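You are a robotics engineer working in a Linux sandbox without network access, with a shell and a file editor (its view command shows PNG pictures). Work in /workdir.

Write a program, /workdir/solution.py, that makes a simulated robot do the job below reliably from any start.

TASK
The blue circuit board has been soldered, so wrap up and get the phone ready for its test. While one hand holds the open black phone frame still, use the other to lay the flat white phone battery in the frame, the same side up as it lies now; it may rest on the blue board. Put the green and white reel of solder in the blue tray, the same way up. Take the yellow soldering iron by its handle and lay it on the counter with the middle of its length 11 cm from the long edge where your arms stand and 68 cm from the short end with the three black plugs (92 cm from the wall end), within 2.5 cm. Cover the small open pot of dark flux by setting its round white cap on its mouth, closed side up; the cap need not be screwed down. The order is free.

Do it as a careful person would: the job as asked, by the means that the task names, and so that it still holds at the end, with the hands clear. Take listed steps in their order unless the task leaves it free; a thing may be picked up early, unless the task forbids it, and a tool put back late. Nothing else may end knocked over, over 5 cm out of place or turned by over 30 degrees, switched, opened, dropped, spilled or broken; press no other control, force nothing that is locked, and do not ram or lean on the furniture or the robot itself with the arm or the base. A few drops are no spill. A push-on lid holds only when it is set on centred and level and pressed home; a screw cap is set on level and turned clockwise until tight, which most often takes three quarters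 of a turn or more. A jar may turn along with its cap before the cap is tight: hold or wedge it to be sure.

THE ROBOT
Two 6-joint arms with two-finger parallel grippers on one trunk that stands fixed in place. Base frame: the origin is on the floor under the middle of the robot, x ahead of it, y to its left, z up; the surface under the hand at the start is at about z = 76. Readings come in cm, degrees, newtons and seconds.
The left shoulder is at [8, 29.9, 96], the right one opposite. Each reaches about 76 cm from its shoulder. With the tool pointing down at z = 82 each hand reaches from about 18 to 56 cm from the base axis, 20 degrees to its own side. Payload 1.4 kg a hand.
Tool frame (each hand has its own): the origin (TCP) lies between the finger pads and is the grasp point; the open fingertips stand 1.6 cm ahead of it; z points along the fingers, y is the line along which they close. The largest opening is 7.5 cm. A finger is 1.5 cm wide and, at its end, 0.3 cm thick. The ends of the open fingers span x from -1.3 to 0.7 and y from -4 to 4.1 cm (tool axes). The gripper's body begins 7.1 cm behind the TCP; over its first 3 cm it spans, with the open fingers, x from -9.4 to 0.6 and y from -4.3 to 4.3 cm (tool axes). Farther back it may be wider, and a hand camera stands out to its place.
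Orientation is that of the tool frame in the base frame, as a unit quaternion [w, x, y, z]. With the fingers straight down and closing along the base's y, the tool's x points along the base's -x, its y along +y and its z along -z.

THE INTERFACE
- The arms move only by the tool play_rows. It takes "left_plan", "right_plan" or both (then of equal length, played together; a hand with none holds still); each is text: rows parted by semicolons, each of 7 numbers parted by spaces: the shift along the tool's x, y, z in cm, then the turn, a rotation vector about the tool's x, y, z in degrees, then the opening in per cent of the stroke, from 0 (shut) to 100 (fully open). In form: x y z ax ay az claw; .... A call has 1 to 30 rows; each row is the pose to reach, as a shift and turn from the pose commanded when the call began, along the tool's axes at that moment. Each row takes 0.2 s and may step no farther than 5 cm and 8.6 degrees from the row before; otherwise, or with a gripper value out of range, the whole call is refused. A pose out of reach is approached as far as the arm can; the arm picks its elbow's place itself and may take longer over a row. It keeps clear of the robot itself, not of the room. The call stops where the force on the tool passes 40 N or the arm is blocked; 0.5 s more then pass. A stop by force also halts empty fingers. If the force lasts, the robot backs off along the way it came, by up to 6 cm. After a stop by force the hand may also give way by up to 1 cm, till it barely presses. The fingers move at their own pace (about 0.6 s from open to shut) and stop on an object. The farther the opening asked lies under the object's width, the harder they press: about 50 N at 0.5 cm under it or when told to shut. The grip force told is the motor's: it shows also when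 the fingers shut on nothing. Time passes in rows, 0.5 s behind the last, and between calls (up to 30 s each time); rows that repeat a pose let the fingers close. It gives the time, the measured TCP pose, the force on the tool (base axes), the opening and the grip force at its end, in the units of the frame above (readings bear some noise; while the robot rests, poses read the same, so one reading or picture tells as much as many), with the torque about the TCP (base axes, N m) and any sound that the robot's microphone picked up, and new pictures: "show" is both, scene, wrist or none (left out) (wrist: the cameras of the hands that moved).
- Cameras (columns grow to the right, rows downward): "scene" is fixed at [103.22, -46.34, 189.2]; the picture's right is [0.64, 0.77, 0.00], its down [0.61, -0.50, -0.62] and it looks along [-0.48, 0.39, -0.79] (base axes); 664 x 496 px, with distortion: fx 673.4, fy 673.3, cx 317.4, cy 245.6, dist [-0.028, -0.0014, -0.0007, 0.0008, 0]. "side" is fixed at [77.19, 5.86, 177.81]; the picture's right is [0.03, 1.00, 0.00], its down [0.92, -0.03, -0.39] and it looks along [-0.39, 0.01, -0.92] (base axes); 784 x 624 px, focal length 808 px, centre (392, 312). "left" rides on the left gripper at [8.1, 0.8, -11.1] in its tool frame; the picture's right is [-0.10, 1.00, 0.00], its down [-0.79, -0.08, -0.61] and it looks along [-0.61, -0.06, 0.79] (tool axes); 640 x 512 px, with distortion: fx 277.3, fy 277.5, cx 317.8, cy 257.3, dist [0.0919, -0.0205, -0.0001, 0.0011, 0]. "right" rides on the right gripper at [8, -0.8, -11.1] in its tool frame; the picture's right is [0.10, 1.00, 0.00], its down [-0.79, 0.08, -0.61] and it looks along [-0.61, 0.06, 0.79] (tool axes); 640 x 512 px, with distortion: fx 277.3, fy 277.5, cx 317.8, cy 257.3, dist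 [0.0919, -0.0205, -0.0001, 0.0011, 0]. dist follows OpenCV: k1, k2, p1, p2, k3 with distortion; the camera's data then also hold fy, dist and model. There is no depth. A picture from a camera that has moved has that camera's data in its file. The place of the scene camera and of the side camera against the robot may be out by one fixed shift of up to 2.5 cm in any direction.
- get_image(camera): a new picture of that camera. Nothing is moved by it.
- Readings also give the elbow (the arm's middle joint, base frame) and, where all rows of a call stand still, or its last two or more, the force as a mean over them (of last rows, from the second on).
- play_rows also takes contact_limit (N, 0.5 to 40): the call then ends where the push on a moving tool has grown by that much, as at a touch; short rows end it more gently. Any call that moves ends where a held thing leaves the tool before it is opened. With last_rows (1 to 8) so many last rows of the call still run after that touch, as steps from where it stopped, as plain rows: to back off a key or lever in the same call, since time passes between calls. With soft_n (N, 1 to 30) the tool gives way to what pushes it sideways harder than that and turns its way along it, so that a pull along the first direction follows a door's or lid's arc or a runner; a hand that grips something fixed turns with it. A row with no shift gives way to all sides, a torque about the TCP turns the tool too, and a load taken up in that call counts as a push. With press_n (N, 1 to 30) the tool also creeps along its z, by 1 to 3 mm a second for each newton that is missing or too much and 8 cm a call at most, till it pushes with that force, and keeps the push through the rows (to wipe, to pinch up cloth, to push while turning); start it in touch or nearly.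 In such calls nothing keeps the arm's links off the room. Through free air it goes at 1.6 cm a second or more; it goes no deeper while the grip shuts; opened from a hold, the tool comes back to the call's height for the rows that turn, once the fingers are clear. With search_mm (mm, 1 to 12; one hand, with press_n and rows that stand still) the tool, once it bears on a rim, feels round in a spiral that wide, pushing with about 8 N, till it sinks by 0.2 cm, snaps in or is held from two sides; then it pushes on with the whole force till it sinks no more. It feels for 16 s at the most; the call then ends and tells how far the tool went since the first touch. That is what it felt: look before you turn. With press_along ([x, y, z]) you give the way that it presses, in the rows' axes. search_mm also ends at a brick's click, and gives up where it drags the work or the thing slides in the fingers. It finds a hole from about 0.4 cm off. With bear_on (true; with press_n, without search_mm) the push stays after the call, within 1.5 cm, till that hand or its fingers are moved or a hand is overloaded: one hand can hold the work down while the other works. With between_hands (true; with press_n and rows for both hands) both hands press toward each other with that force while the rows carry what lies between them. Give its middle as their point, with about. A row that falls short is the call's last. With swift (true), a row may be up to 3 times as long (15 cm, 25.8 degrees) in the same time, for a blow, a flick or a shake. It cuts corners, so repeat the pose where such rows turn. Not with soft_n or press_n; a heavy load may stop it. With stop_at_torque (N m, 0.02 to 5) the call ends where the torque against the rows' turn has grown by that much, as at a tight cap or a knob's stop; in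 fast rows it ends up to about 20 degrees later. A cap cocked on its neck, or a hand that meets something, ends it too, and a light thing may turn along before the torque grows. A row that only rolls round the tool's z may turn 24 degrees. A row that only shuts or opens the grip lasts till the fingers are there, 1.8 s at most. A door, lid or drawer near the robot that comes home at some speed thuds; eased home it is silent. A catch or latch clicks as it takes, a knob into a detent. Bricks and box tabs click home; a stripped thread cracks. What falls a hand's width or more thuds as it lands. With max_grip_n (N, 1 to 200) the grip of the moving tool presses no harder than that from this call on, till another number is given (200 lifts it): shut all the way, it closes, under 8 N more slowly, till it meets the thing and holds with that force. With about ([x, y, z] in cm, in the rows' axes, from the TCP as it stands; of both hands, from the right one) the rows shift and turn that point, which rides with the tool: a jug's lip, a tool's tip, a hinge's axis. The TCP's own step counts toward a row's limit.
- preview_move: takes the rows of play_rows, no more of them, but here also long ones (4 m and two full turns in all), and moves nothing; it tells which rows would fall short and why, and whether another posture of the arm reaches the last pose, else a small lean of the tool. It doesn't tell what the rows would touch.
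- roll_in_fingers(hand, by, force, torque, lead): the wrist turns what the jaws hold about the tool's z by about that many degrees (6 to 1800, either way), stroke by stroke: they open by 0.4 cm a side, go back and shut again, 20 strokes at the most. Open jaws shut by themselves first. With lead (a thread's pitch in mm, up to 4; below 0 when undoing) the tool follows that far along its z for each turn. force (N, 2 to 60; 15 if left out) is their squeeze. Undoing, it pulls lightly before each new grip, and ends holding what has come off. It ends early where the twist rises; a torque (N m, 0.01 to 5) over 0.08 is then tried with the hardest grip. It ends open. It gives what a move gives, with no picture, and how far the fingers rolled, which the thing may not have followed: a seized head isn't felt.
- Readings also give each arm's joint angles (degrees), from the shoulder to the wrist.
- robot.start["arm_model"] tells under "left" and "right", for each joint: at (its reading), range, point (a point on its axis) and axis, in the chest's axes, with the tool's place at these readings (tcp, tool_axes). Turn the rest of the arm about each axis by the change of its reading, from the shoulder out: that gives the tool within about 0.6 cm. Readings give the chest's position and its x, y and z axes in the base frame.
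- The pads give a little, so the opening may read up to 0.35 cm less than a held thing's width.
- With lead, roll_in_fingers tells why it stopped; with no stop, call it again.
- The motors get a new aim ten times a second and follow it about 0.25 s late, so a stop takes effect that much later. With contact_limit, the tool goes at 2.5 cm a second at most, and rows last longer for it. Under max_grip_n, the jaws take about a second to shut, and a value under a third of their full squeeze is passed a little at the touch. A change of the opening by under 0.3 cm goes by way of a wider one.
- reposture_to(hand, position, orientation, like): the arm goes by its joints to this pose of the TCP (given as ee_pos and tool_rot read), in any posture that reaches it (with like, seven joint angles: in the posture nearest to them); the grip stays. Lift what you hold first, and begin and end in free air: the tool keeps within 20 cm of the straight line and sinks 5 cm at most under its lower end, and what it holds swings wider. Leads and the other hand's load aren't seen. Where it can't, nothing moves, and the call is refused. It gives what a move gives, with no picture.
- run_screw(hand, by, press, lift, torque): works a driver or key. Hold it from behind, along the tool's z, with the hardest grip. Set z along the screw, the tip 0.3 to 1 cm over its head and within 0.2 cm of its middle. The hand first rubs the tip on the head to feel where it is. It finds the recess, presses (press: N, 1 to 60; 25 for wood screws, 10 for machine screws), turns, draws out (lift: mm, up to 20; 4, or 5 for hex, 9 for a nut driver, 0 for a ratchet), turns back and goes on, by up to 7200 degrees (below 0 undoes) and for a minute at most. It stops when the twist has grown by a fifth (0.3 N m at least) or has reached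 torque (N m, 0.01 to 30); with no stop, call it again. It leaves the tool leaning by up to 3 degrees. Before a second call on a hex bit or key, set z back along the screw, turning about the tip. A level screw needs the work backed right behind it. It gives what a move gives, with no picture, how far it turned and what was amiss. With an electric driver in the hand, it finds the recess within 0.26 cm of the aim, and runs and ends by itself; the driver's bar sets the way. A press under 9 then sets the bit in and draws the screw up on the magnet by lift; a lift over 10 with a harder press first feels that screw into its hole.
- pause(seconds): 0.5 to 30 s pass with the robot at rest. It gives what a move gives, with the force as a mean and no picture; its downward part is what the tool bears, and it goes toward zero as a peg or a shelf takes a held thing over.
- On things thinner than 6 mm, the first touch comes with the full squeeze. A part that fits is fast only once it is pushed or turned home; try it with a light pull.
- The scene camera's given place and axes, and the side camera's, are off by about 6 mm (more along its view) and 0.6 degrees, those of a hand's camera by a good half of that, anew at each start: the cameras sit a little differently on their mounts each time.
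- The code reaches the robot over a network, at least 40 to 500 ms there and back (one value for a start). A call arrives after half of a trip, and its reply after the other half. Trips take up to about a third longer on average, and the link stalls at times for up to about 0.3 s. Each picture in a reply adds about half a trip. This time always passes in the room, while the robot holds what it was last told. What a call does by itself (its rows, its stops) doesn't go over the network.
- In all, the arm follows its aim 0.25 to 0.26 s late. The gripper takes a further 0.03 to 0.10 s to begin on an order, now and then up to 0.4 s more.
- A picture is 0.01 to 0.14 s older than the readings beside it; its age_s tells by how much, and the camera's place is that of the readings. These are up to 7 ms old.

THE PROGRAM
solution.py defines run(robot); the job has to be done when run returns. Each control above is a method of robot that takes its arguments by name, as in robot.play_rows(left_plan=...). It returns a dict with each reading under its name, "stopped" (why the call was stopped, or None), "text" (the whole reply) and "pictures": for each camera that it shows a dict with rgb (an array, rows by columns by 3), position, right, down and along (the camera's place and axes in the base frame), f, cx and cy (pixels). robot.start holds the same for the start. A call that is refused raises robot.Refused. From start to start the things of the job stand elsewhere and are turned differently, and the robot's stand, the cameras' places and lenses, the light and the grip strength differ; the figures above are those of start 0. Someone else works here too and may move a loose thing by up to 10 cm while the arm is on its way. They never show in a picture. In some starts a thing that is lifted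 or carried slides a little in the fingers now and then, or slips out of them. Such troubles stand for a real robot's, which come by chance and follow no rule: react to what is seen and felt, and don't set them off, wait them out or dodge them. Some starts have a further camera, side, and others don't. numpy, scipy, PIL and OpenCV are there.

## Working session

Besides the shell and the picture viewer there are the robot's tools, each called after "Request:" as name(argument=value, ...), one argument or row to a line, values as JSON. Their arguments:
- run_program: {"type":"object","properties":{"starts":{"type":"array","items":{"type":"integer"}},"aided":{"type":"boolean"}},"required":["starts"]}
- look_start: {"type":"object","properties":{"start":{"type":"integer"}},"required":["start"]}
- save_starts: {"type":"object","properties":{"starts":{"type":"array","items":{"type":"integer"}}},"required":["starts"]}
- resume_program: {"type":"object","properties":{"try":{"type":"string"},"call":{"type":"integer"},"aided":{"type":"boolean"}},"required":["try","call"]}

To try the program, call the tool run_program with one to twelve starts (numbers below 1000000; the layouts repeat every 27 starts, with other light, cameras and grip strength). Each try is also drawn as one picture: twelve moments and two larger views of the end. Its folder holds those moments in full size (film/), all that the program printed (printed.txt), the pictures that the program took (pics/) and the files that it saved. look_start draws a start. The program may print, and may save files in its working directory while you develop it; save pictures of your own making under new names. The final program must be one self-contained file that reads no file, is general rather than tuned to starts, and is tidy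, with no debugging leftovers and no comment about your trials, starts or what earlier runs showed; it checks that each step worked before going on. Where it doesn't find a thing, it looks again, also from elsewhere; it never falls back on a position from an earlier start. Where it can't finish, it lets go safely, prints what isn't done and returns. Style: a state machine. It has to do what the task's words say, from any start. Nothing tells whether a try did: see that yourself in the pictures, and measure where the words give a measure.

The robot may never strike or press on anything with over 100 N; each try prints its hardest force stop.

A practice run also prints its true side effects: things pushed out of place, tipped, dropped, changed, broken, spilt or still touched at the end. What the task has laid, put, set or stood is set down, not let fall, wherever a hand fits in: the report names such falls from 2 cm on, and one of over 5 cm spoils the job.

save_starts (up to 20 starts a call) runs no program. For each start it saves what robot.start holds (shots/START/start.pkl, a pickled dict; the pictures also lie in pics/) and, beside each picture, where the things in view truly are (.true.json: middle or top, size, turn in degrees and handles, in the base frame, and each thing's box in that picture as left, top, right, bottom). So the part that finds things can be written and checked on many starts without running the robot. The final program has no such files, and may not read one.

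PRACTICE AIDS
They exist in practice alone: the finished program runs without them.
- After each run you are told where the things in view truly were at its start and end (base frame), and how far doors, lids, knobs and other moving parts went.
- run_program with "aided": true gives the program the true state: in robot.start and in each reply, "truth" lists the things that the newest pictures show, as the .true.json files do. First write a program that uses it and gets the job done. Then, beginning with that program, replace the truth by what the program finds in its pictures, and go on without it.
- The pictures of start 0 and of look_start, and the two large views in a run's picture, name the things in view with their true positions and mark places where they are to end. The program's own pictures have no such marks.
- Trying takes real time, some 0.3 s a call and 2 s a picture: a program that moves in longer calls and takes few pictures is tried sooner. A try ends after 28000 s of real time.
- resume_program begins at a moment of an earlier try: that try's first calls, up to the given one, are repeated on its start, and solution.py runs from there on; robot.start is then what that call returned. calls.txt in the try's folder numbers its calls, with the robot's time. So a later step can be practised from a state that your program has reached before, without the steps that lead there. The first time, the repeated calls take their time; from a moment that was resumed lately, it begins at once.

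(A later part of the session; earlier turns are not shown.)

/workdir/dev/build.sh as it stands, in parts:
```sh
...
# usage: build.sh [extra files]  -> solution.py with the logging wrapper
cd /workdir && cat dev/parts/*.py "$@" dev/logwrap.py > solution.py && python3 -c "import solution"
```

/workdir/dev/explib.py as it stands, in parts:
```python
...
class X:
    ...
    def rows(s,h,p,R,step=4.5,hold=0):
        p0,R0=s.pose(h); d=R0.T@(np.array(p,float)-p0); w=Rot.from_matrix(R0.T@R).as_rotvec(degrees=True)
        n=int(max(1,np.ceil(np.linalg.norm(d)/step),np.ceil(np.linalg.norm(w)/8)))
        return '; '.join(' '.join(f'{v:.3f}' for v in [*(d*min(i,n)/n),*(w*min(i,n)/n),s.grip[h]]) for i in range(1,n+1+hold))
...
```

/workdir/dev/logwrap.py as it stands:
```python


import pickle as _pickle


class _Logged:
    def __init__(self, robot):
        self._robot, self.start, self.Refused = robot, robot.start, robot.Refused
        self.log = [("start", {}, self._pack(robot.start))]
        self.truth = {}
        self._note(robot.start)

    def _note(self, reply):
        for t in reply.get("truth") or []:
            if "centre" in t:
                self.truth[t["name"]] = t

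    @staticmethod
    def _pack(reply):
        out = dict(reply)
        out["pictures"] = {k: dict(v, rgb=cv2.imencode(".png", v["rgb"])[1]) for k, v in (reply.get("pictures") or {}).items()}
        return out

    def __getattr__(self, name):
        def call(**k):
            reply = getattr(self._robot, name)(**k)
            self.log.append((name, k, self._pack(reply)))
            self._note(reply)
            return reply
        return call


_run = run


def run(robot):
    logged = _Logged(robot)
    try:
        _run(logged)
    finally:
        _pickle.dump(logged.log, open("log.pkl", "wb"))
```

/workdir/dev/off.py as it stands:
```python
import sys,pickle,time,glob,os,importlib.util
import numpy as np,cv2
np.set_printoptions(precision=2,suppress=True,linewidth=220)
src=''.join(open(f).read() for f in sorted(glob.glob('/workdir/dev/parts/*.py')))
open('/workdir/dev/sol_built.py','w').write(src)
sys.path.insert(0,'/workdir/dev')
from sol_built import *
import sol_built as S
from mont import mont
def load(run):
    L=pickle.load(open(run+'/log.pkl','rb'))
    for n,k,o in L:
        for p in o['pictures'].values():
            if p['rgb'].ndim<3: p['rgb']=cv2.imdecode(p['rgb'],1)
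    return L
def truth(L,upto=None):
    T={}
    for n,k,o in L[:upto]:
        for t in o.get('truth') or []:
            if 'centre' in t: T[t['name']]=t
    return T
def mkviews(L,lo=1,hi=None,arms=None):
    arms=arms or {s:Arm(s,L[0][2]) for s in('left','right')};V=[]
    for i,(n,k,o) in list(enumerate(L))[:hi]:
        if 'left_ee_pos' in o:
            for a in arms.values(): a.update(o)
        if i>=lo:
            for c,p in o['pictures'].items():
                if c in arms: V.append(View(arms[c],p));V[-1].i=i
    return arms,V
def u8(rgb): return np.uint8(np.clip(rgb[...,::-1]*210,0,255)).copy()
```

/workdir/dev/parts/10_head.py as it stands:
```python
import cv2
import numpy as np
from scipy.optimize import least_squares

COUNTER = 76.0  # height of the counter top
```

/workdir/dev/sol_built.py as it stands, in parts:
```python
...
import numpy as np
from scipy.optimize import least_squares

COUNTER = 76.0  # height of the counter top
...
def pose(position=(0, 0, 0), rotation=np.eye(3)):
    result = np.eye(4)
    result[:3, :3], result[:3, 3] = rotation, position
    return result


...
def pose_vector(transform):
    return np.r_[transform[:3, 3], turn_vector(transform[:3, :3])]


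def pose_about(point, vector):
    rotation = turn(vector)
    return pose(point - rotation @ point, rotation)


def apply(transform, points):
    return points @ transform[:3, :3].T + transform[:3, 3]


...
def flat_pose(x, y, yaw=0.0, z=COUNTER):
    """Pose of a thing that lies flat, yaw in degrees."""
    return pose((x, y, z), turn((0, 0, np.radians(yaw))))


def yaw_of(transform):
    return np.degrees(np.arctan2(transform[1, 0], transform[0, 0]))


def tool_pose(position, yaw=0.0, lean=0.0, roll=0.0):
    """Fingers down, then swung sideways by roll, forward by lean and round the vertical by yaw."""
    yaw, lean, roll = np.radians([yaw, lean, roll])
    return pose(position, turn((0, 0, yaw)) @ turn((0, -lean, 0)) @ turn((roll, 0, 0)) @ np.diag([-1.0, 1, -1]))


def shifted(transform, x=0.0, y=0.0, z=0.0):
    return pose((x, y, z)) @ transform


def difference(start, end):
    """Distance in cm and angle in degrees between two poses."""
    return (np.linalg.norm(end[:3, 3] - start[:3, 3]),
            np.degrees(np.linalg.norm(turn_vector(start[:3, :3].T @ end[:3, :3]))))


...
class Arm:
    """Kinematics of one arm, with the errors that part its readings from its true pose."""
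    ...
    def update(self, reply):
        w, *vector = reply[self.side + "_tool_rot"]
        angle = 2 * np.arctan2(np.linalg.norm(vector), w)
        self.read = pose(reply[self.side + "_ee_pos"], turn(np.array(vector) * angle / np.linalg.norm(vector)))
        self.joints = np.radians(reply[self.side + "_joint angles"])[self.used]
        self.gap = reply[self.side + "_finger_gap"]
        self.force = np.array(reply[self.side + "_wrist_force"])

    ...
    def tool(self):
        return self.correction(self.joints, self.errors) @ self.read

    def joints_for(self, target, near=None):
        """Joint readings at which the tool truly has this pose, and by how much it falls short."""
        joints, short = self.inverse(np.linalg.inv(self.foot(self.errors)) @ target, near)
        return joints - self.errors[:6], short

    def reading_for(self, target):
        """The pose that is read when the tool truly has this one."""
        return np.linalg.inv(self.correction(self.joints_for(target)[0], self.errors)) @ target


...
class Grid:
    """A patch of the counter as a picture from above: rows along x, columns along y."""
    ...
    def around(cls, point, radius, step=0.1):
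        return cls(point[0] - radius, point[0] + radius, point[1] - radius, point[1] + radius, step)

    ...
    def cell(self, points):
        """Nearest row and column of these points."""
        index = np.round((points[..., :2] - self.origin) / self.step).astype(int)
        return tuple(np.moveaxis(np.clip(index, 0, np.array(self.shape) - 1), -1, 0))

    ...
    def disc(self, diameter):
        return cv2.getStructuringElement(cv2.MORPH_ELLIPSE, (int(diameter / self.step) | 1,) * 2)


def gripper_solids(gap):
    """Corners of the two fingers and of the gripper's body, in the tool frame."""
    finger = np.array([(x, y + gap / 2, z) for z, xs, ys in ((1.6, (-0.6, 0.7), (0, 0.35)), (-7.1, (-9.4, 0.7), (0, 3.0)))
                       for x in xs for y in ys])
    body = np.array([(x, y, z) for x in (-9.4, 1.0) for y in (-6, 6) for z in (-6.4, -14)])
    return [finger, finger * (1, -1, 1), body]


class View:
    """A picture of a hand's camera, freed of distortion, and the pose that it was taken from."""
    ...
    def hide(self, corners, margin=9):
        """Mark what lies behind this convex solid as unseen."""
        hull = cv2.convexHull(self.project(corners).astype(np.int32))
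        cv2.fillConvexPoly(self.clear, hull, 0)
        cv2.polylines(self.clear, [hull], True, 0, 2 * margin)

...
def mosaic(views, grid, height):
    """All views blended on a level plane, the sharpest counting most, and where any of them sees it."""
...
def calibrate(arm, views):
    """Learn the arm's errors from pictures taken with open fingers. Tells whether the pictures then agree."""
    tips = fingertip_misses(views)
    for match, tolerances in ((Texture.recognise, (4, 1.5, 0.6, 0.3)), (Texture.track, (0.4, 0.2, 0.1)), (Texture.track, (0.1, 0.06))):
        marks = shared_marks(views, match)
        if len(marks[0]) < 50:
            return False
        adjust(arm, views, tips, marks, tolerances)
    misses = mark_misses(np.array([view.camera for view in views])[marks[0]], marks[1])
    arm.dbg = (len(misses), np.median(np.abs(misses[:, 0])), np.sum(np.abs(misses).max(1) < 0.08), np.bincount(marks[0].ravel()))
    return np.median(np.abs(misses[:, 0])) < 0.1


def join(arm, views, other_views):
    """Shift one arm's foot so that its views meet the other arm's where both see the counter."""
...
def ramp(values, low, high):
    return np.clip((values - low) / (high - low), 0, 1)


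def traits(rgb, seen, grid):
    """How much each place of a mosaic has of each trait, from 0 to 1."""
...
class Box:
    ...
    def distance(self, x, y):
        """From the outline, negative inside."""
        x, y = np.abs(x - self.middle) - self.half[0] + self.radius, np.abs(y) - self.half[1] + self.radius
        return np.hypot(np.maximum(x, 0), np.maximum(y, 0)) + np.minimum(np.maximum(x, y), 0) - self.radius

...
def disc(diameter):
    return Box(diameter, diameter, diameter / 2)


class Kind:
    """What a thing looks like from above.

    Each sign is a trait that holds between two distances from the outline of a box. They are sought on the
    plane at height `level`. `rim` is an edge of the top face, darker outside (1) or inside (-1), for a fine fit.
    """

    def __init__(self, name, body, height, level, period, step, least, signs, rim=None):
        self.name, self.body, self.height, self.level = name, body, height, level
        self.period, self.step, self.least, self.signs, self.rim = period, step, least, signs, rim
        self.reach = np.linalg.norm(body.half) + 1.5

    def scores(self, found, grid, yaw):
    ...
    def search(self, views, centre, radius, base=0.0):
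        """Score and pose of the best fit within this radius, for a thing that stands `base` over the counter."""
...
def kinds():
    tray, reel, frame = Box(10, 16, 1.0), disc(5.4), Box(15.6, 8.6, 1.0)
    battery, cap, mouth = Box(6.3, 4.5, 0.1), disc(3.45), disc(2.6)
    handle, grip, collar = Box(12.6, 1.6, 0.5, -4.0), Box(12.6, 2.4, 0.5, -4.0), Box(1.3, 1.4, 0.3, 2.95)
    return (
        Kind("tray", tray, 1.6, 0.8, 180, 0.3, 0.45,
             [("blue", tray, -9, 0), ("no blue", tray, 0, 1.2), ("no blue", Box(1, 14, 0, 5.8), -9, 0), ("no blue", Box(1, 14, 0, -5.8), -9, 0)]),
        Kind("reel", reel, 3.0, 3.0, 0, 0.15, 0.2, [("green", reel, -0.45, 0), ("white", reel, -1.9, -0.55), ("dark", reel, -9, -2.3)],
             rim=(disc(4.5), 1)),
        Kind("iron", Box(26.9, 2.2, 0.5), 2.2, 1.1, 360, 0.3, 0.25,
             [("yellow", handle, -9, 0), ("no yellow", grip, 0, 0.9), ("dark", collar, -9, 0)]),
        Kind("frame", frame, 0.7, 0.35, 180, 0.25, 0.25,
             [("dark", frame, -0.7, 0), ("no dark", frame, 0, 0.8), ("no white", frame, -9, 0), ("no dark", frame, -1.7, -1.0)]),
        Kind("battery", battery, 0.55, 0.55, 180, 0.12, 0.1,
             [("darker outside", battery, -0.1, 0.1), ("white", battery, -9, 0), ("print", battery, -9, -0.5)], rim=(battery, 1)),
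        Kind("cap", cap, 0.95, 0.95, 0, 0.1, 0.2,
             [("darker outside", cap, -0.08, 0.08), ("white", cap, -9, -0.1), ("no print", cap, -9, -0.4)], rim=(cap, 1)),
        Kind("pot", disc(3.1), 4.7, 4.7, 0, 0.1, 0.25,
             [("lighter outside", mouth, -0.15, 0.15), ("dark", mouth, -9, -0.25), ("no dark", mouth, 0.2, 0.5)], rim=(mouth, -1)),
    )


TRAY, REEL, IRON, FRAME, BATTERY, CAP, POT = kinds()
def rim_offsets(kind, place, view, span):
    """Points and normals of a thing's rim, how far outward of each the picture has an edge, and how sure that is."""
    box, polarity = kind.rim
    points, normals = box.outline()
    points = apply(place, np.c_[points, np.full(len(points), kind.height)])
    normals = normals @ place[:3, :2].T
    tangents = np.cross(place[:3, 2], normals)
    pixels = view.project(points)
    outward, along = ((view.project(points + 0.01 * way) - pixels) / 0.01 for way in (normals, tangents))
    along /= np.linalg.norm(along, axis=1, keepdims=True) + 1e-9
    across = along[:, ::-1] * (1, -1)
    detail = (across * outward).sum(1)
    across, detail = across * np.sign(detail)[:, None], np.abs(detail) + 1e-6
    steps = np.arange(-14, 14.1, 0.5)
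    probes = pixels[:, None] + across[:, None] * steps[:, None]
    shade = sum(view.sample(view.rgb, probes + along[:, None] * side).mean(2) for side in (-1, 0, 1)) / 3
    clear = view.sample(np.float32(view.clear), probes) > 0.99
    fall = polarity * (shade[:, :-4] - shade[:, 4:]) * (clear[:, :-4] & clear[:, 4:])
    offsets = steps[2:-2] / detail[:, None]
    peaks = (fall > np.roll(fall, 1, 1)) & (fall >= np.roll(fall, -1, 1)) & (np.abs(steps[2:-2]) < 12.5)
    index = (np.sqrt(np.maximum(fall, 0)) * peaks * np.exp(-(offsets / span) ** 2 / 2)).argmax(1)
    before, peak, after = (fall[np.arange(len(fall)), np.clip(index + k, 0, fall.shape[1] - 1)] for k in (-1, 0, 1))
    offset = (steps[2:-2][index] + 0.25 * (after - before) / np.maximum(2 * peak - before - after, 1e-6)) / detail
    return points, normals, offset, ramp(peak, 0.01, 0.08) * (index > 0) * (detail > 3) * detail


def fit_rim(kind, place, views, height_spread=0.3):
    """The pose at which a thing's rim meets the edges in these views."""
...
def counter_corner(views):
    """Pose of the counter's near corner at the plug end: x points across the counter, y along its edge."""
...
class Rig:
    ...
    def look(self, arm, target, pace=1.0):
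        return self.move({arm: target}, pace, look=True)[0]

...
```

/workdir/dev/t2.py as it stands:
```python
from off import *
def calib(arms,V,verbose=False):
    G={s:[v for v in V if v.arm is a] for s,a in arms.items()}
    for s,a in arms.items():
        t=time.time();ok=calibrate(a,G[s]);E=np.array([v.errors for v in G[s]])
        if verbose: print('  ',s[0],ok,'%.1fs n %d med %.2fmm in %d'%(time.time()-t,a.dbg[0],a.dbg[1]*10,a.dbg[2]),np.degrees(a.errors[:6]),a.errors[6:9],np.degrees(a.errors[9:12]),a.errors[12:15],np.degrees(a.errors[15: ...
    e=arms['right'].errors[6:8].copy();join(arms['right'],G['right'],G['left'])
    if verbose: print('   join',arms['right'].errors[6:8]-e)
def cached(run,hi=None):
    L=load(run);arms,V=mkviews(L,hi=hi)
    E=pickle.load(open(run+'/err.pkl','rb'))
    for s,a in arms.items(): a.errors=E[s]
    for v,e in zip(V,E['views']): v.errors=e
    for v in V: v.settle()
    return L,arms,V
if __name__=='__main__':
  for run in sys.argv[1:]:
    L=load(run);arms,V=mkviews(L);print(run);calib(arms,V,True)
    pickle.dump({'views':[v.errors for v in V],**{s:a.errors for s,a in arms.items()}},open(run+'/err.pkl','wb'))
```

View /workdir/dev/m.png

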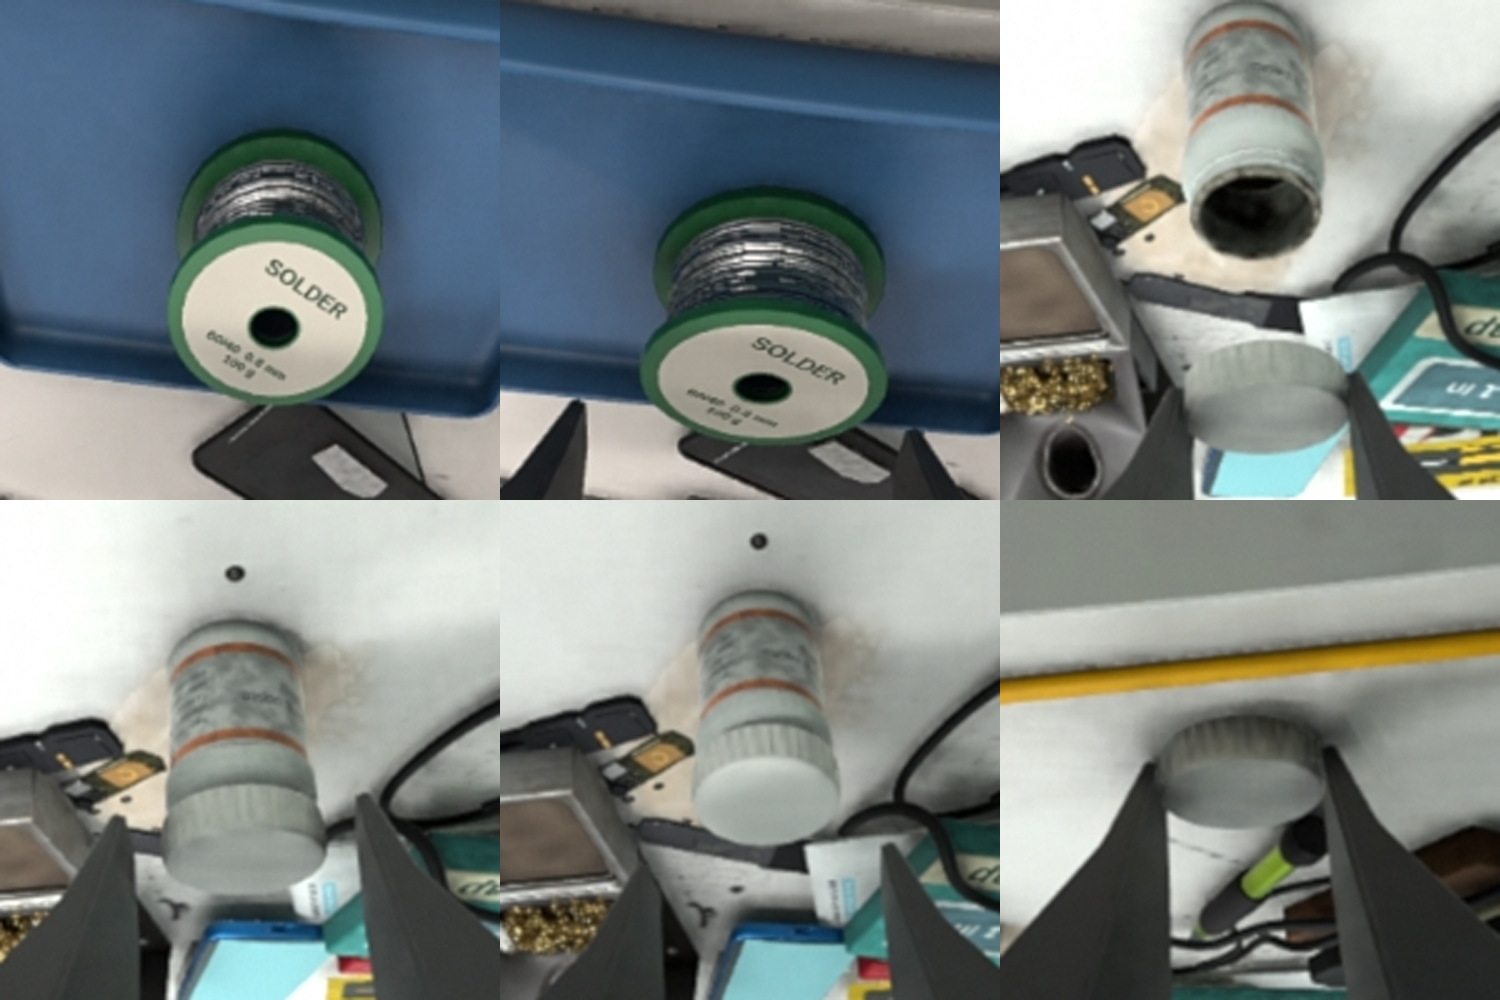

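```bash
cd /workdir && python3 - <<'E'
import re
p='dev/parts/10_head.py';s=open(p).read()
s=s.replace("from scipy.optimize import least_squares","from scipy.spatial import ConvexHull");open(p,'w').write(s)
p='dev/parts/40_calib.py';s=open(p).read()
s=s.replace("np.bincount(marks[0].ravel()))\n","np.bincount(marks[0].ravel()))  # DBG\n");open(p,'w').write(s)
p='dev/parts/50_find.py';s=open(p).read()
s=s.replace("rim=(disc(4.5), 1)","rim=(disc(4.5), 3.15, 1)").replace("rim=(battery, 1)","rim=(battery, 0.5, 1)").replace("rim=(cap, 1)","rim=(cap, 0.87, 1)").replace("rim=(mouth, -1)","rim=(mouth, 4.8, -1)")
s=s.replace("box, polarity = kind.rim","box, height, polarity = kind.rim").replace("np.full(len(points), kind.height)","np.full(len(points), height)")
s=s.replace("`rim` is an edge of the top face, darker outside (1) or inside (-1), for a fine fit.","`rim` serves a fine fit: an edge of the top face, the height at which it shows, and\n    whether it is darker outside (1) or inside (-1).")
open(p,'w').write(s)
p='dev/logwrap.py';s=open(p).read()
s=s.replace("def run(robot):\n    logged = _Logged(robot)\n","def dbg(*values):\n    print('[%d]' % (len(logged.log) - 1), *[v.round(2) if isinstance(v, np.ndarray) else '%.2f' % v if isinstance(v, (float, np.floating)) else v for v in values])\n\n\ndef run(robot):\n    global logged\n    np.set_printoptions(precision=2, suppress=True, linewidth=200)\n    logged = _Logged(robot)\n")
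s=s.replace("        out[\"pictures\"] = {k: dict(v, rgb=cv2.imencode(\".png\", v[\"rgb\"])[1])","        out[\"pictures\"] = {k: dict(v, rgb=cv2.imencode(\".jpg\", v[\"rgb\"], [cv2.IMWRITE_JPEG_QUALITY, 98, cv2.IMWRITE_JPEG_SAMPLING_FACTOR, cv2.IMWRITE_JPEG_SAMPLING_FACTOR_444])[1])")
open(p,'w').write(s)
p='dev/off.py';s=open(p).read()
s=s.replace("open('/workdir/dev/sol_built.py','w').write(src)","open('/workdir/dev/sol_built.py','w').write(src+'\\ndef dbg(*v): pass\\n')")
open(p,'w').write(s)
E
cat > dev/parts/60_rig.py <<'E'


# ---------------------------------------------------------------- motion

STROKE = 7.5  # widest opening of the fingers
GRIP_POINT = np.array([0.05, 0, 1.2])  # between the ends of the pads, in the tool frame
CAMERA = np.array([8.1, 0, -11.1])  # in the tool frame
TRAVEL = COUNTER + 10  # lowest height of the tool at which it passes over all that stands on the counter


class Trouble(Exception):
    """A step went wrong; the message says how."""


def wrap(angle, period=360):
    return (angle + period / 2) % period - period / 2


def heading(tool):
    return np.degrees(np.arctan2(-tool[0, 1], tool[1, 1]))


def at_height(transform, z):
    return shifted(transform, z=z - transform[2, 3])


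def apart(first, second):
    """Level distance between two poses."""
    return np.linalg.norm(first[:2, 3] - second[:2, 3])


def hand_pose(point, yaw, lean):
    """The grip point stands over this point, and the fingertips reach down to its height."""
    hand = tool_pose(point, yaw, lean) @ pose(-GRIP_POINT)
    return shifted(hand, z=point[2] - apply(hand, np.array([0.6, 0, 1.6]))[2])


def strain(arm, hand):
    """How near this pose brings the arm to its limits; infinite if it is out of reach."""
    joints, short = arm.joints_for(hand)
    room = np.degrees(np.minimum(joints - arm.limits[:, 0], arm.limits[:, 1] - joints)) - (0, 0, 12, 0, 0, 0)
    return np.inf if short > 0.05 or room.min() < 3 else np.sum((8 / room) ** 2)


def clearance(hand, gap, points):
    """How far these points stay from the fingers, the gripper's body and its camera."""
    camera = CAMERA + [(x, y, z) for x, z in ((1.7, 1.3), (3.1, -0.5), (-1.7, -1.3), (-0.3, -3.1)) for y in (-3, 3)]
    local = np.c_[apply(np.linalg.inv(hand), points), np.ones(len(points))]
    return min((local @ ConvexHull(solid).equations.T).max(1).min() for solid in (*gripper_solids(gap), camera))


def viewpoint(arm, point, aside, height=22):
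    """A pose from which the hand's camera looks down on this point, as steeply as the arm's reach allows."""
    yaw = np.degrees(np.arctan2(*(point - arm.points[0])[1::-1]))
    for lean in range(0, 50, 5):
        back = height * np.tan(np.radians(lean + 14))
        target = tool_pose(apply(flat_pose(*point[:2], yaw), np.array([-back, aside, height])), yaw, lean) @ pose(-CAMERA)
        if strain(arm, target) < 1:
            break
    return target


class Rig:
    """Moves the arms to true poses, feels for contact and takes pictures."""

    def __init__(self, robot):
        self.robot = robot
        self.arms = self.left, self.right = [Arm(side, robot.start) for side in ("left", "right")]

    def play(self, rows, look=False, **options):
        plans = {arm.side + "_plan": "; ".join(" ".join(f"{value:.3f}" for value in (*row, arm.opening)) for row in rows[arm])
                 for arm in rows}
        try:
            reply = self.robot.play_rows(**plans, **options, **({"show": "wrist"} if look else {}))
        except self.robot.Refused as refusal:
            raise Trouble(f"a move was refused: {refusal}") from refusal
        for arm in self.arms:
            arm.update(reply)
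        if reply["stopped"]:
            raise Trouble(f"a move was stopped: {reply['stopped']}")
        return [View(arm, reply["pictures"][arm.side]) for arm in rows] if look else []

    def move(self, targets, pace=1.0, look=False, share=1.0):
        """Take each arm straight to its target. Gives the views from there, if asked to look."""
        ways = {arm: pose_vector(np.linalg.inv(arm.read) @ arm.reading_for(target)) * np.repeat([1, 180 / np.pi], 3) * share
                for arm, target in targets.items()}
        length = max(max(np.linalg.norm(way[:3]) / 4.5, np.linalg.norm(way[3:]) / 8) for way in ways.values())
        count = min(int(length / pace) + 1, 29)
        shares = np.minimum(np.arange(1, count + 1 + look) / count, 1)
        return self.play({arm: np.outer(shares, way) for arm, way in ways.items()}, look)

    def go(self, arm, target, pace=1.0, look=False):
        """Move one arm, turning the way that its wrist allows. Gives the view from there, if asked to look."""
        swing = heading(target) - heading(arm.tool)
        if abs(swing) > 150:
            self.move({arm: pose_about(arm.tool[:3, 3], (0, 0, np.radians(swing / 2))) @ arm.tool}, pace)
        views = self.move({arm: target}, pace, look)
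        return views[0] if look else None

    def rise(self, arm, z):
        """Go straight up to this height. The joints' friction holds the hand back at first."""
        target = at_height(arm.tool, z)
        for _ in range(3):
            if arm.tool[2, 3] < z - 0.4:
                self.move({arm: target}, 0.4)

    def grip(self, arm, gap, force=200, look=False):
        arm.opening = 100 * min(gap / STROKE, 1)
        views = self.play({arm: np.zeros((3, 6))}, look, max_grip_n=force)
        return views[0] if look else None

    def lower(self, arm, target, depth, push=1.1):
        """Go down through the target, by this depth at most, until something bears the hand.

        The joints are soft, so the hand presses by as much as it lags behind its command: `push` cm here.
        Gives the height over the target at which the hand came to rest, and its lag.
        """
        lag = 0.0
        for _ in range(40):
            height = arm.tool[2, 3] - target[2, 3]
            if height < -depth or lag > push + ramp(height, 0.5, 1.2):
                return height, lag
            stride, share = np.clip(height - 1.2, 0.3, 1.0), 1.0 if apart(arm.tool, target) > 0.35 else 0.6
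            self.move({arm: at_height(target, arm.tool[2, 3] - stride / share)}, share=share)
            sunk = height - (arm.tool[2, 3] - target[2, 3])
            lag = 0.0 if sunk > 0.6 * stride else lag + stride - sunk
            dbg("      lower", arm.tool[:3, 3] - target[:3, 3], "lag", lag, "ang", difference(arm.tool, target)[1])  # DBG
            if apart(arm.tool, target) > 2:
                break
        raise Trouble("the hand was hindered on its way down")

    def touch(self, arm, target, depth):
        """Lower the hand until it rests lightly on something. Gives its height over the target then."""
        height, lag = self.lower(arm, target, depth)
        self.move({arm: shifted(arm.tool, z=lag)})
        return height

    def park(self, arm):
        self.rise(arm, TRAVEL)
        arm.opening = 100.0
        self.go(arm, tool_pose((36, np.copysign(34, arm.points[0][1]), 97)))
E
cat > dev/parts/70_job.py <<'E'


# ---------------------------------------------------------------- the four chores

def find(kind, views, centre, radius, base=0.0):
    """Pose of a thing in these views, or None."""
    score, place = kind.search(views, centre, radius, base)
    dbg("   find", kind.name, score, place[:3, 3], yaw_of(place))  # DBG
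    if score < kind.least:
        return None
    place = fit_rim(kind, place, views) if kind.rim else place
    dbg("        fit", place[:3, 3], yaw_of(place)) if kind.rim else None  # DBG
    return place


def confirm(kind, place, view, slack):
    """Make sure from close by that a thing still lies where it was seen."""
    score, seen = kind.search([view], place[:2, 3], slack + 1.5, place[2, 3] - COUNTER)
    turned = abs(wrap(yaw_of(seen) - yaw_of(place), kind.period)) if kind.period else 0
    dbg("   confirm", kind.name, score, (seen - place)[:2, 3], turned)  # DBG
    if score < 0.4 * kind.least or apart(seen, place) > slack or turned > 12:
        raise Trouble(f"the {kind.name} is no longer where it was")


class Ground:
    """What lies on the counter around a point."""

    def __init__(self, views, point, radius):
        self.grid = Grid.around(point, radius, 0.15)
        self.found = traits(*mosaic(views, self.grid, 0.3), self.grid)

    def share(self, trait, points):
        return self.found[trait][self.grid.cell(points)].mean()


def patch(xs, ys):
    return np.array([(x, y, 0) for x in xs for y in ys])


class Chore:
    """One thing to be carried to its goal by one hand."""

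    kind = target = None  # the thing, and what it is to end in or on
    side, force, lean = "left", 15, 28
    hover = 0.0  # of the fingertips over the thing's base; at 0 they feel for it
    lift, slack = 3.0, 0.8  # how high it is carried, and how far a close look may place it from a look from above

    def __init__(self, job):
        self.places, self.job = job.places, job
        self.arm = getattr(job.rig, self.side)
        self.tries, self.done = 0, False

    def grips(self):
        """Ways to take the thing: offset along it, turn of the hand against it, its width there, and a cost."""
        yaw = yaw_of(self.places[self.kind])
        return [(0, turned - yaw, 2 * self.kind.body.half[0], (turned / 90) ** 2) for turned in range(-60, 61, 20)]

    def goals(self):
        """Poses in which the thing may end, each with a cost."""
        raise NotImplementedError

    def fulfilled(self):
        raise NotImplementedError

    def see(self, views, kind):
        """Pose of the thing or its target in these views, or None."""
        return find(kind, views, self.places[kind][:2, 3], 13)

    def round_goals(self, base):
        place, target = self.places[self.kind], self.places[self.target]
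        return [(flat_pose(*target[:2, 3], yaw_of(place) + turned, target[2, 3] + base), 0) for turned in range(-60, 61, 20)]


class LayIron(Chore):
    kind, force, lean, hover, slack = IRON, 35, 30, 0.4, 3.5
    wish = "lay the soldering iron at its place on the counter"

    @property
    def spot(self):
        return self.job.corner @ pose((11, 68, 0))

    def grips(self):
        return [(offset, turned, 2.0, abs(offset + 1) / 3) for offset in (-1, -2.5, -4) for turned in (0, 180)]

    def goals(self):
        """Across the counter, tip to the front, the iron has most room and its cord hardly moves."""
        ground = Ground(sum(self.job.overview.values(), []), self.spot[:2, 3], 16)
        outline = patch(np.linspace(-13.5, 13.5, 40), (-1.5, 0, 1.5))
        goals = []
        for yaw in range(130, 250, 10):
            for aside in (-1, 0, 1):
                goal = self.spot @ flat_pose(0, 0, yaw, 0) @ pose((0, aside, 0))
                points = apply(goal, outline)
                points = points[apply(np.linalg.inv(self.job.corner), points)[:, 0] > 1]
                taken = ground.share("dark", points) + ground.share("blue", points)
                goals.append((goal, 25 * taken + ((yaw - 190) / 25) ** 2 + 0.6 * abs(aside)))
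        return goals

    def fulfilled(self):
        return apart(self.places[IRON], self.spot) < 1.8


class StowReel(Chore):
    kind, target, side, force, hover, lift, slack = REEL, TRAY, "right", 20, 0.7, 3.6, 1.0
    wish = "put the reel of solder in the tray"

    def goals(self):
        return self.round_goals(0.4)

    def fulfilled(self):
        x, y, z = (np.linalg.inv(self.places[TRAY]) @ self.places[REEL])[:3, 3]
        return abs(x) < 2.0 and abs(y) < 5.0 and z < 1.0


class FitBattery(Chore):
    kind, target, lean = BATTERY, FRAME, 26
    wish = "lay the battery in the phone frame while the other hand holds it"
    frame_was_held = False

    @property
    def frame(self):
        """The frame's pose, with x pointing away from the hand that holds it."""
        frame = self.places[FRAME]
        return frame if frame[1, 0] > 0 else frame @ flat_pose(0, 0, 180, 0)

    def grips(self):
        across = [(offset, turned, 4.5, offset ** 2 / 2) for offset in (0, -0.7, 0.7, -1.4, 1.4) for turned in (0, 180)]
        return across + [(0, turned, 6.3, 1.5) for turned in (90, 270)]

    def goals(self):
        iron = apply(np.linalg.inv(self.frame) @ self.places[IRON], patch(np.linspace(-13, 13, 27), [0]))
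        if FRAME.body.distance(iron[:, 0], iron[:, 1]).min() < 0:
            raise Trouble("the iron lies over the frame")
        return [(self.frame @ flat_pose(1.6, 0, yaw, 0.5), 0) for yaw in (0, 180)]

    def fulfilled(self):
        battery = np.linalg.inv(self.frame) @ self.places[BATTERY]
        corners = apply(battery, patch(*np.outer(BATTERY.body.half, (-1, 1))))
        return self.frame_was_held and (np.abs(corners[:, :2]) < (7.2, 3.7)).all() and battery[2, 3] < 1.0


class CoverPot(Chore):
    kind, target, lift, slack = CAP, POT, 7.5, 0.6
    wish = "cover the flux pot with its cap"
    SEAT = 4.2  # height of the cap's lower edge when it sits on the pot

    def see(self, views, kind):
        on_pot = find(CAP, views, self.places[POT][:2, 3], 1.2, self.SEAT)
        if on_pot is not None:
            return on_pot if kind is CAP else self.places[POT]
        return super().see(views, kind)

    def goals(self):
        return self.round_goals(self.SEAT)

    def fulfilled(self):
        cap, pot = self.places[CAP], self.places[POT]
        return apart(cap, pot) < 1.0 and abs(cap[2, 3] - pot[2, 3] - self.SEAT) < 0.3


class Plan:
    """How a chore's thing is taken and where it is put: the easiest way that keeps clear of other things."""

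    def __init__(self, chore, views):
        self.chore, self.cost = chore, np.inf
        self.place = place = chore.places[chore.kind]
        ground, goals = Ground(views, place[:2, 3], 10), sorted(chore.goals(), key=lambda goal: goal[1])
        for offset, turned, width, cost in chore.grips():
            gap = min(width + 1.8, STROKE)
            seat = place @ flat_pose(offset, 0, turned, 0)
            for side in (-1, 1):
                swept = patch(np.linspace(-1.0, 0.8, 10), side * np.linspace(width / 2 + 0.3, gap / 2 + 0.6, 7))
                cost += 12 * ground.share("no white", apply(seat, swept))
            for lean in (20, 24, 28, 32, 35, 38):
                pick = hand_pose(seat[:3, 3] + (0, 0, chore.hover), yaw_of(seat), lean)
                self.consider(pick, width, gap, goals, cost + ((lean - chore.lean) / 10) ** 2)
        if self.cost == np.inf:
            raise Trouble(f"no grip on the {chore.kind.name} is in reach")
        dbg("   plan", self.cost, "heading", heading(self.pick), heading(self.goal @ np.linalg.inv(place) @ self.pick), "lean", np.degrees(np.arccos(-self.pick[2, 2])), "width", self.width, "goal", self.goal[:3, 3], yaw_of(self.goal))  # DBG

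    def effort(self, hand, gap):
        if abs(heading(hand)) > 118:
            return np.inf
        room = np.inf
        if POT in self.chore.places and self.chore.target is not POT:
            rim = POT.body.outline(1.0)[0]
            room = clearance(hand, gap, apply(self.chore.places[POT], np.array([(*xy, z) for xy in rim for z in (2, 3.5, 4.7)])))
        return strain(self.chore.arm, hand) + 30 * ramp(room, 1.2, 0) ** 2

    def consider(self, pick, width, gap, goals, cost):
        if cost < self.cost:
            cost += self.effort(pick, gap)
        for goal, extra in goals:
            put = goal @ np.linalg.inv(self.place) @ pick
            total = cost + extra + ((heading(put) - heading(pick)) / 200) ** 2
            if self.chore.target is FRAME and (np.linalg.inv(self.chore.frame) @ put)[0, 0] < -0.5:
                continue  # the camera would stand where the other hand is
            if total < self.cost and (total := total + self.effort(put, width + 1)) < self.cost:
                self.cost, self.pick, self.goal, self.width, self.gap = total, pick, goal, width, gap


# ---------------------------------------------------------------- the state machine

# Tool position, yaw and lean of the left and of the right hand for the pictures that take in the whole counter.
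SURVEY = (
    (((40, 32, 98), 0, 0), ((40, -16, 98), 0, 0)),
    (((49, 36, 95), 0, 6), ((49, -16, 94), 20, 10)),
    (((54, 36, 91), 10, 20), ((47, -6, 91), 65, 20)),
    (((49, 22, 92), 55, 10), ((50, -24, 91), 0, 15)),
    (((47, 32, 91), -65, 15), ((55, -34, 93), 0, 20)),
    (((48, 14, 94), -20, 9), ((47, -30, 94), -45, 5)),
    (((55, 10, 91), -25, 25), ((46, -56, 94), -25, 8)),
    (((41, 13, 96), 0, 1), ((38, -48, 98), -15, 0)),
)
SURVEY_SHIFTS = ((0, 0, 0), (-3, 2, 2), (1, -2, -1))
MOST_TRIES = 6


class Job:
    """Each state is a method that returns the next state."""

    def __init__(self, robot):
        self.rig = Rig(robot)
        self.places, self.overview, self.corner = {}, {}, None
        self.chores = [chore(self) for chore in (LayIron, StowReel, FitBattery, CoverPot)]
        self.chore = self.plan = self.views = self.in_hand = None
        self.surveys, self.reviews, self.calibrated = 0, 0, False

    def run(self):
        state = self.survey
        while state:
            dbg(state.__name__, self.chore.kind.name if self.chore else "")  # DBG
            try:
                state = state()
            except Trouble as trouble:
                print(f"{state.__name__}: {trouble}")
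                state = self.recover if state not in (self.recover, self.finish) else self.finish if state == self.recover else None

    def survey(self):
        """Look over the whole counter: calibrate the arms on it, then find its corner and the things."""
        rig, shift = self.rig, SURVEY_SHIFTS[self.surveys % len(SURVEY_SHIFTS)]
        self.surveys += 1
        if self.surveys > 8:
            return self.finish
        views = [rig.move({arm: shifted(tool_pose(*spot), *shift) for arm, spot in zip(rig.arms, spots)}, look=True)
                 for spots in SURVEY]
        self.overview = {arm: list(own) for arm, own in zip(rig.arms, zip(*views))}
        if not self.calibrated:
            if not all(calibrate(arm, own) for arm, own in self.overview.items()):
                return self.survey
            join(rig.right, self.overview[rig.right], self.overview[rig.left])
            self.calibrated = True
            dbg("   errors", *[repr(arm.errors.tolist()) for arm in rig.arms])  # DBG
        if self.corner is None:
            self.corner = counter_corner(self.overview[rig.right])
            dbg("   corner", self.corner is not None and apply(self.corner, np.array([11, 68, 0])))  # DBG
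        for chore in self.chores:
            for kind in filter(None, () if chore.done else (chore.kind, chore.target)):
                place = find(kind, self.overview[chore.arm], (53, 25 if chore.side == "left" else -26), 28)
                if place is not None:
                    self.places[kind] = place
        if (self.corner is None or len(self.places) < 7) and self.surveys < len(SURVEY_SHIFTS):
            return self.survey
        return self.choose

    def choose(self):
        for self.chore in self.chores:
            known = all(kind in self.places for kind in filter(None, (self.chore.kind, self.chore.target)))
            if known and self.corner is not None and not self.chore.done and self.chore.tries <= MOST_TRIES:
                for arm in self.rig.arms:
                    if arm is not self.chore.arm:
                        self.rig.park(arm)
                return self.locate
        return self.review

    def look_down(self, arm, place):
        self.rig.rise(arm, TRAVEL)
        arm.opening = 100.0
        return [self.rig.go(arm, viewpoint(arm, place[:3, 3], aside), look=True) for aside in (6, -6)]

    def locate(self):
        """Look at the thing and its target from above. This also tells whether the chore is done."""
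        chore, seen_from = self.chore, None
        for kind in filter(None, (chore.target, chore.kind)):
            for _ in range(2):
                if seen_from is None or apart(seen_from, self.places[kind]) > 4:
                    seen_from = self.places[kind]
                    self.views = self.look_down(chore.arm, seen_from)
                place = chore.see(self.views, kind)
                if place is None:
                    chore.tries += 1
                    return self.survey
                self.places[kind] = place
                if apart(seen_from, place) <= 4:
                    break
        chore.done = chore.fulfilled()
        chore.tries += not chore.done
        return self.choose if chore.done or chore.tries > MOST_TRIES else self.approach

    def approach(self):
        rig, chore, arm = self.rig, self.chore, self.chore.arm
        self.plan = plan = Plan(chore, self.views)
        arm.opening = 100 * plan.gap / STROKE
        rig.go(arm, at_height(plan.pick, max(TRAVEL, plan.pick[2, 3] + 6)))
        confirm(chore.kind, plan.place, rig.go(arm, shifted(plan.pick, z=3.8), 0.5, look=True), chore.slack)
        return self.grasp

    def grasp(self):
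        rig, chore, arm, plan = self.rig, self.chore, self.chore.arm, self.plan
        height = rig.touch(arm, plan.pick, -0.2 if chore.hover else 0.8)
        dbg("   height", height)  # DBG
        if height > 0.7:
            raise Trouble(f"the fingers met something beside the {chore.kind.name}")
        self.views = [rig.grip(arm, 0, chore.force, look=True)]
        dbg("   gap", arm.gap)  # DBG
        if not plan.width - 0.55 < arm.gap < plan.width + 0.35:
            raise Trouble(f"the fingers did not close on the {chore.kind.name}")
        self.in_hand = np.linalg.inv(arm.tool) @ plan.place
        self.in_hand[1, 3] = 0
        plan.pick = arm.tool
        return self.lift

    @property
    def put(self):
        return self.plan.goal @ np.linalg.inv(self.in_hand)

    def check_load(self):
        if self.chore.arm.gap < self.plan.width - 0.8:
            raise Trouble(f"the {self.chore.kind.name} slipped out of the fingers")

    def lift(self):
        chore, plan = self.chore, self.plan
        lift = chore.lift
        way = np.linspace(plan.place[:2, 3], plan.goal[:2, 3], 20)
        if POT in self.places and np.linalg.norm(way - self.places[POT][:2, 3], axis=1).min() < 6.5:
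            lift = max(lift, POT.height + 1.6)
        self.rig.rise(chore.arm, plan.pick[2, 3] + max(COUNTER + lift - plan.place[2, 3], 2))
        self.check_load()
        return self.hold if chore.target is FRAME else self.carry

    def hold(self):
        """With the battery waiting beside the frame, the other hand presses the frame's near corner down."""
        rig, frame, arm = self.rig, self.chore.frame, self.rig.right
        rig.go(rig.left, at_height(shifted(self.put, *10 * frame[:3, 0]), rig.left.tool[2, 3]), 0.6)
        self.check_load()
        spot = apply(frame, np.array([-6.6, 2.3, FRAME.height]))
        press = min((hand_pose(spot, yaw_of(frame) - turned, lean) for turned in (15, 30, 45) for lean in (30, 34, 38)),
                    key=lambda hand: strain(arm, hand) + (np.degrees(np.arccos(-hand[2, 2])) - 32) ** 2 / 100)
        confirm(FRAME, frame, rig.go(arm, at_height(press, TRAVEL), look=True), 1.3)
        arm.opening = 0.0
        rig.go(arm, shifted(press, z=3.5), 0.3)
        height, _ = rig.lower(arm, press, 0.8, push=2.3)
        dbg("   height", height, arm.force)  # DBG
        if not -0.45 < height < 1.0:
            raise Trouble("the fingers missed the frame")
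        self.chore.frame_was_held = True
        return self.carry

    def carry(self):
        rig, chore, arm = self.rig, self.chore, self.chore.arm
        view = rig.go(arm, at_height(self.put, arm.tool[2, 3]), 0.6, look=True)
        self.check_load()
        if chore.target in (TRAY, POT):
            box = patch(*np.outer(chore.kind.body.half, (-1, 1)))
            view.hide(apply(arm.tool @ self.in_hand, np.r_[box, box + (0, 0, chore.kind.height)]), 2)
            confirm(chore.target, self.places[chore.target], view, 0.6 if chore.target is POT else 1.5)
        return self.set_down

    def let_go(self, arm):
        self.rig.grip(arm, arm.gap + 1.2)
        self.in_hand = None
        self.rig.rise(arm, max(TRAVEL, arm.tool[2, 3] + 4))

    def set_down(self):
        rig, chore, arm = self.rig, self.chore, self.chore.arm
        height = rig.touch(arm, self.put, 1.0)
        dbg("   height", height)  # DBG
        self.check_load()
        if not -1.0 < height < 1.5:
            raise Trouble(f"the {chore.kind.name} did not come to rest where it should")
        self.places[chore.kind] = self.plan.goal
        self.let_go(arm)
        if chore.target is FRAME:
            rig.park(rig.right)
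        return self.locate

    def recover(self):
        """Put back what is still in the hand, and draw both hands back."""
        rig, chore = self.rig, self.chore
        if self.in_hand is not None:
            arm, pick = chore.arm, self.plan.pick
            if arm.gap > self.plan.width - 0.8:
                rig.rise(arm, max(self.put[2, 3], pick[2, 3]) + 2.5)
                rig.go(arm, at_height(pick, arm.tool[2, 3]), 0.6)
                rig.touch(arm, pick, 1.0)
            self.places[chore.kind] = at_height(arm.tool @ self.in_hand, COUNTER)
            self.let_go(arm)
        for arm in rig.arms:
            if arm.opening == 0 and arm.gap > 0.5:
                self.let_go(arm)
            rig.rise(arm, TRAVEL)
        return self.choose if self.calibrated else self.survey

    def review(self):
        """Look at everything once more, as a later chore may have disturbed an earlier one."""
        self.reviews += 1
        if self.reviews > 1:
            return self.finish
        for chore in self.chores[:-1]:
            chore.done = False
        return self.choose

    def finish(self):
        for arm in self.rig.arms:
            self.rig.park(arm)
        for chore in self.chores:
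            if not chore.done:
                print("Not done:", chore.wish)
        return None


def run(robot):
    Job(robot).run()
E
dev/build.sh
```

```text
(no output)
```

```bash
cd /workdir && cat > dev/p1.py <<'E'
# offline check of find + plan on survey data
import sys; sys.path.insert(0,'/workdir/dev')
from t2 import *
S.dbg=lambda *v: print(*[x.round(2) if isinstance(x,np.ndarray) else '%.2f'%x if isinstance(x,(float,np.floating)) else x for x in v]) if 'plan' in v[0] else None
for run in sys.argv[1:]:
    L,arms,V=cached(run,9);print(run)
    class Rb: start=L[0][2]
    J=Job(Rb);J.rig.left,J.rig.right=J.rig.arms=list(arms.values())
    J.overview={a:[v for v in V if v.arm is a] for a in arms.values()};J.corner=counter_corner(J.overview[J.rig.right])
    for c in J.chores:
        c.arm=arms[c.side]
        for k in filter(None,(c.kind,c.target)): J.places[k]=find(k,J.overview[c.arm],(53,25 if c.side=='left' else -26),28)
    for c in J.chores:
        t=time.time()
        try: p=Plan(c,J.overview[c.arm]);J.places[c.kind]=p.goal if c.kind is IRON else J.places[c.kind]
        except Trouble as e: print('  ',e)
        print('      %.1fs view leans'%(time.time()-t),[round(np.degrees(np.arccos(-viewpoint(c.arm,p.place[:3,3],a)[2,2]))) for a in (6,-6)],'offset',(np.linalg.inv(p.place)@p.pick@np.r_[GRIP_POINT,1])[:2])
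E
python3 dev/p1.py runs/006_*
```

```text
runs/006_start0
   plan 3.75 heading -59.25 10.30 lean 32.00 width 2.00 goal [52.    0.97 76.  ] -169.70
      0.3s view leans [20, 20] offset [-4. -0.]
   plan 0.22 heading -20.00 -20.00 lean 28.00 width 5.40 goal [ 46.83 -11.59  76.4 ] -0.00
      0.2s view leans [5, 5] offset [-0.  0.]
   plan 1.69 heading 71.40 -91.23 lean 24.00 width 4.50 goal [50.87 20.44 76.5 ] -91.23
      0.2s view leans [0, 0] offset [0.7 0. ]
   plan 0.13 heading -0.00 -0.00 lean 28.00 width 3.45 goal [56.88 33.34 80.26] 0.00
      0.2s view leans [5, 5] offset [-0. -0.]
runs/006_start1
   plan 2.02 heading -59.25 10.00 lean 32.00 width 2.00 goal [45.3 -4.8 76. ] -170.00
      0.2s view leans [15, 15] offset [-4.  0.]
   plan 0.42 heading 40.00 40.00 lean 28.00 width 5.40 goal [ 40.11 -17.17  76.4 ] -0.00
      0.3s view leans [0, 0] offset [-0. -0.]
   plan 0.70 heading 45.65 -91.87 lean 24.00 width 4.50 goal [44.29 14.79 76.5 ] -91.87
      0.1s view leans [0, 0] offset [-0.  0.]
   plan 0.17 heading -0.00 -0.00 lean 28.00 width 3.45 goal [53.5  30.79 80.22] 0.00
      0.2s view leans [0, 0] offset [-0. -0.]
runs/006_start10
   no grip on the iron is in reach
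      0.3s view leans [0, 0] offset [-0. -0.]
   plan 0.48 heading 20.00 20.00 lean 28.00 width 5.40 goal [ 51.03 -17.83  76.4 ] 0.00
      0.3s view leans [20, 20] offset [-0. -0.]
   the iron lies over the frame
      0.0s view leans [45, 45] offset [-0. -0.]
   plan 0.38 heading -20.00 -0.00 lean 28.00 width 3.45 goal [64.41 28.11 80.22] 20.00
      0.4s view leans [5, 5] offset [-0.  0.]
runs/006_start5
   plan 3.36 heading -59.25 10.30 lean 32.00 width 2.00 goal [50.2   0.66 76.  ] -169.70
      0.1s view leans [20, 20] offset [-4.  0.]
   plan 0.27 heading -0.00 -0.00 lean 28.00 width 5.40 goal [ 44.91 -11.65  76.4 ] -0.00
      0.1s view leans [10, 10] offset [-0. -0.]
   plan 0.92 heading -11.61 -91.23 lean 28.00 width 4.50 goal [48.87 20.19 76.5 ] 88.77
      0.0s view leans [0, 0] offset [-0.  0.]
   plan 0.30 heading -0.00 -0.00 lean 28.00 width 3.45 goal [49.85 35.62 80.18] 0.00
      0.1s view leans [0, 0] offset [-0. -0.]
runs/006_start7
   plan 3.71 heading -59.25 9.55 lean 32.00 width 2.00 goal [51.51  0.7  76.  ] -170.45
      0.3s view leans [20, 20] offset [-4. -0.]
   plan 0.32 heading -0.00 -0.00 lean 28.00 width 5.40 goal [ 46.11 -11.59  76.4 ] 0.00
      0.3s view leans [0, 0] offset [-0. -0.]
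   plan 2.72 heading -99.73 -1.87 lean 24.00 width 6.30 goal [50.39 20.19 76.5 ] -91.87
      0.1s view leans [0, 0] offset [ 0. -0.]
   plan 0.12 heading -0.00 -0.00 lean 28.00 width 3.45 goal [55.95 37.19 80.12] 0.00
      0.2s view leans [0, 0] offset [-0. -0.]
runs/006_start8
   plan 8.98 heading -59.25 10.60 lean 38.00 width 2.00 goal [56.29  1.19 76.  ] -169.40
      0.3s view leans [25, 25] offset [-1.  0.]
   plan 0.48 heading -20.00 -20.00 lean 28.00 width 5.40 goal [ 51.21 -11.29  76.4 ] -0.00
      0.3s view leans [15, 15] offset [-0. -0.]
   plan 1.08 heading 7.40 -91.23 lean 24.00 width 4.50 goal [54.87 20.69 76.5 ] -91.23
      0.1s view leans [5, 5] offset [-0. -0.]
   plan 0.14 heading -0.00 -0.00 lean 28.00 width 3.45 goal [61.12 35.98 80.27] 0.00
      0.3s view leans [5, 5] offset [-0. -0.]
```

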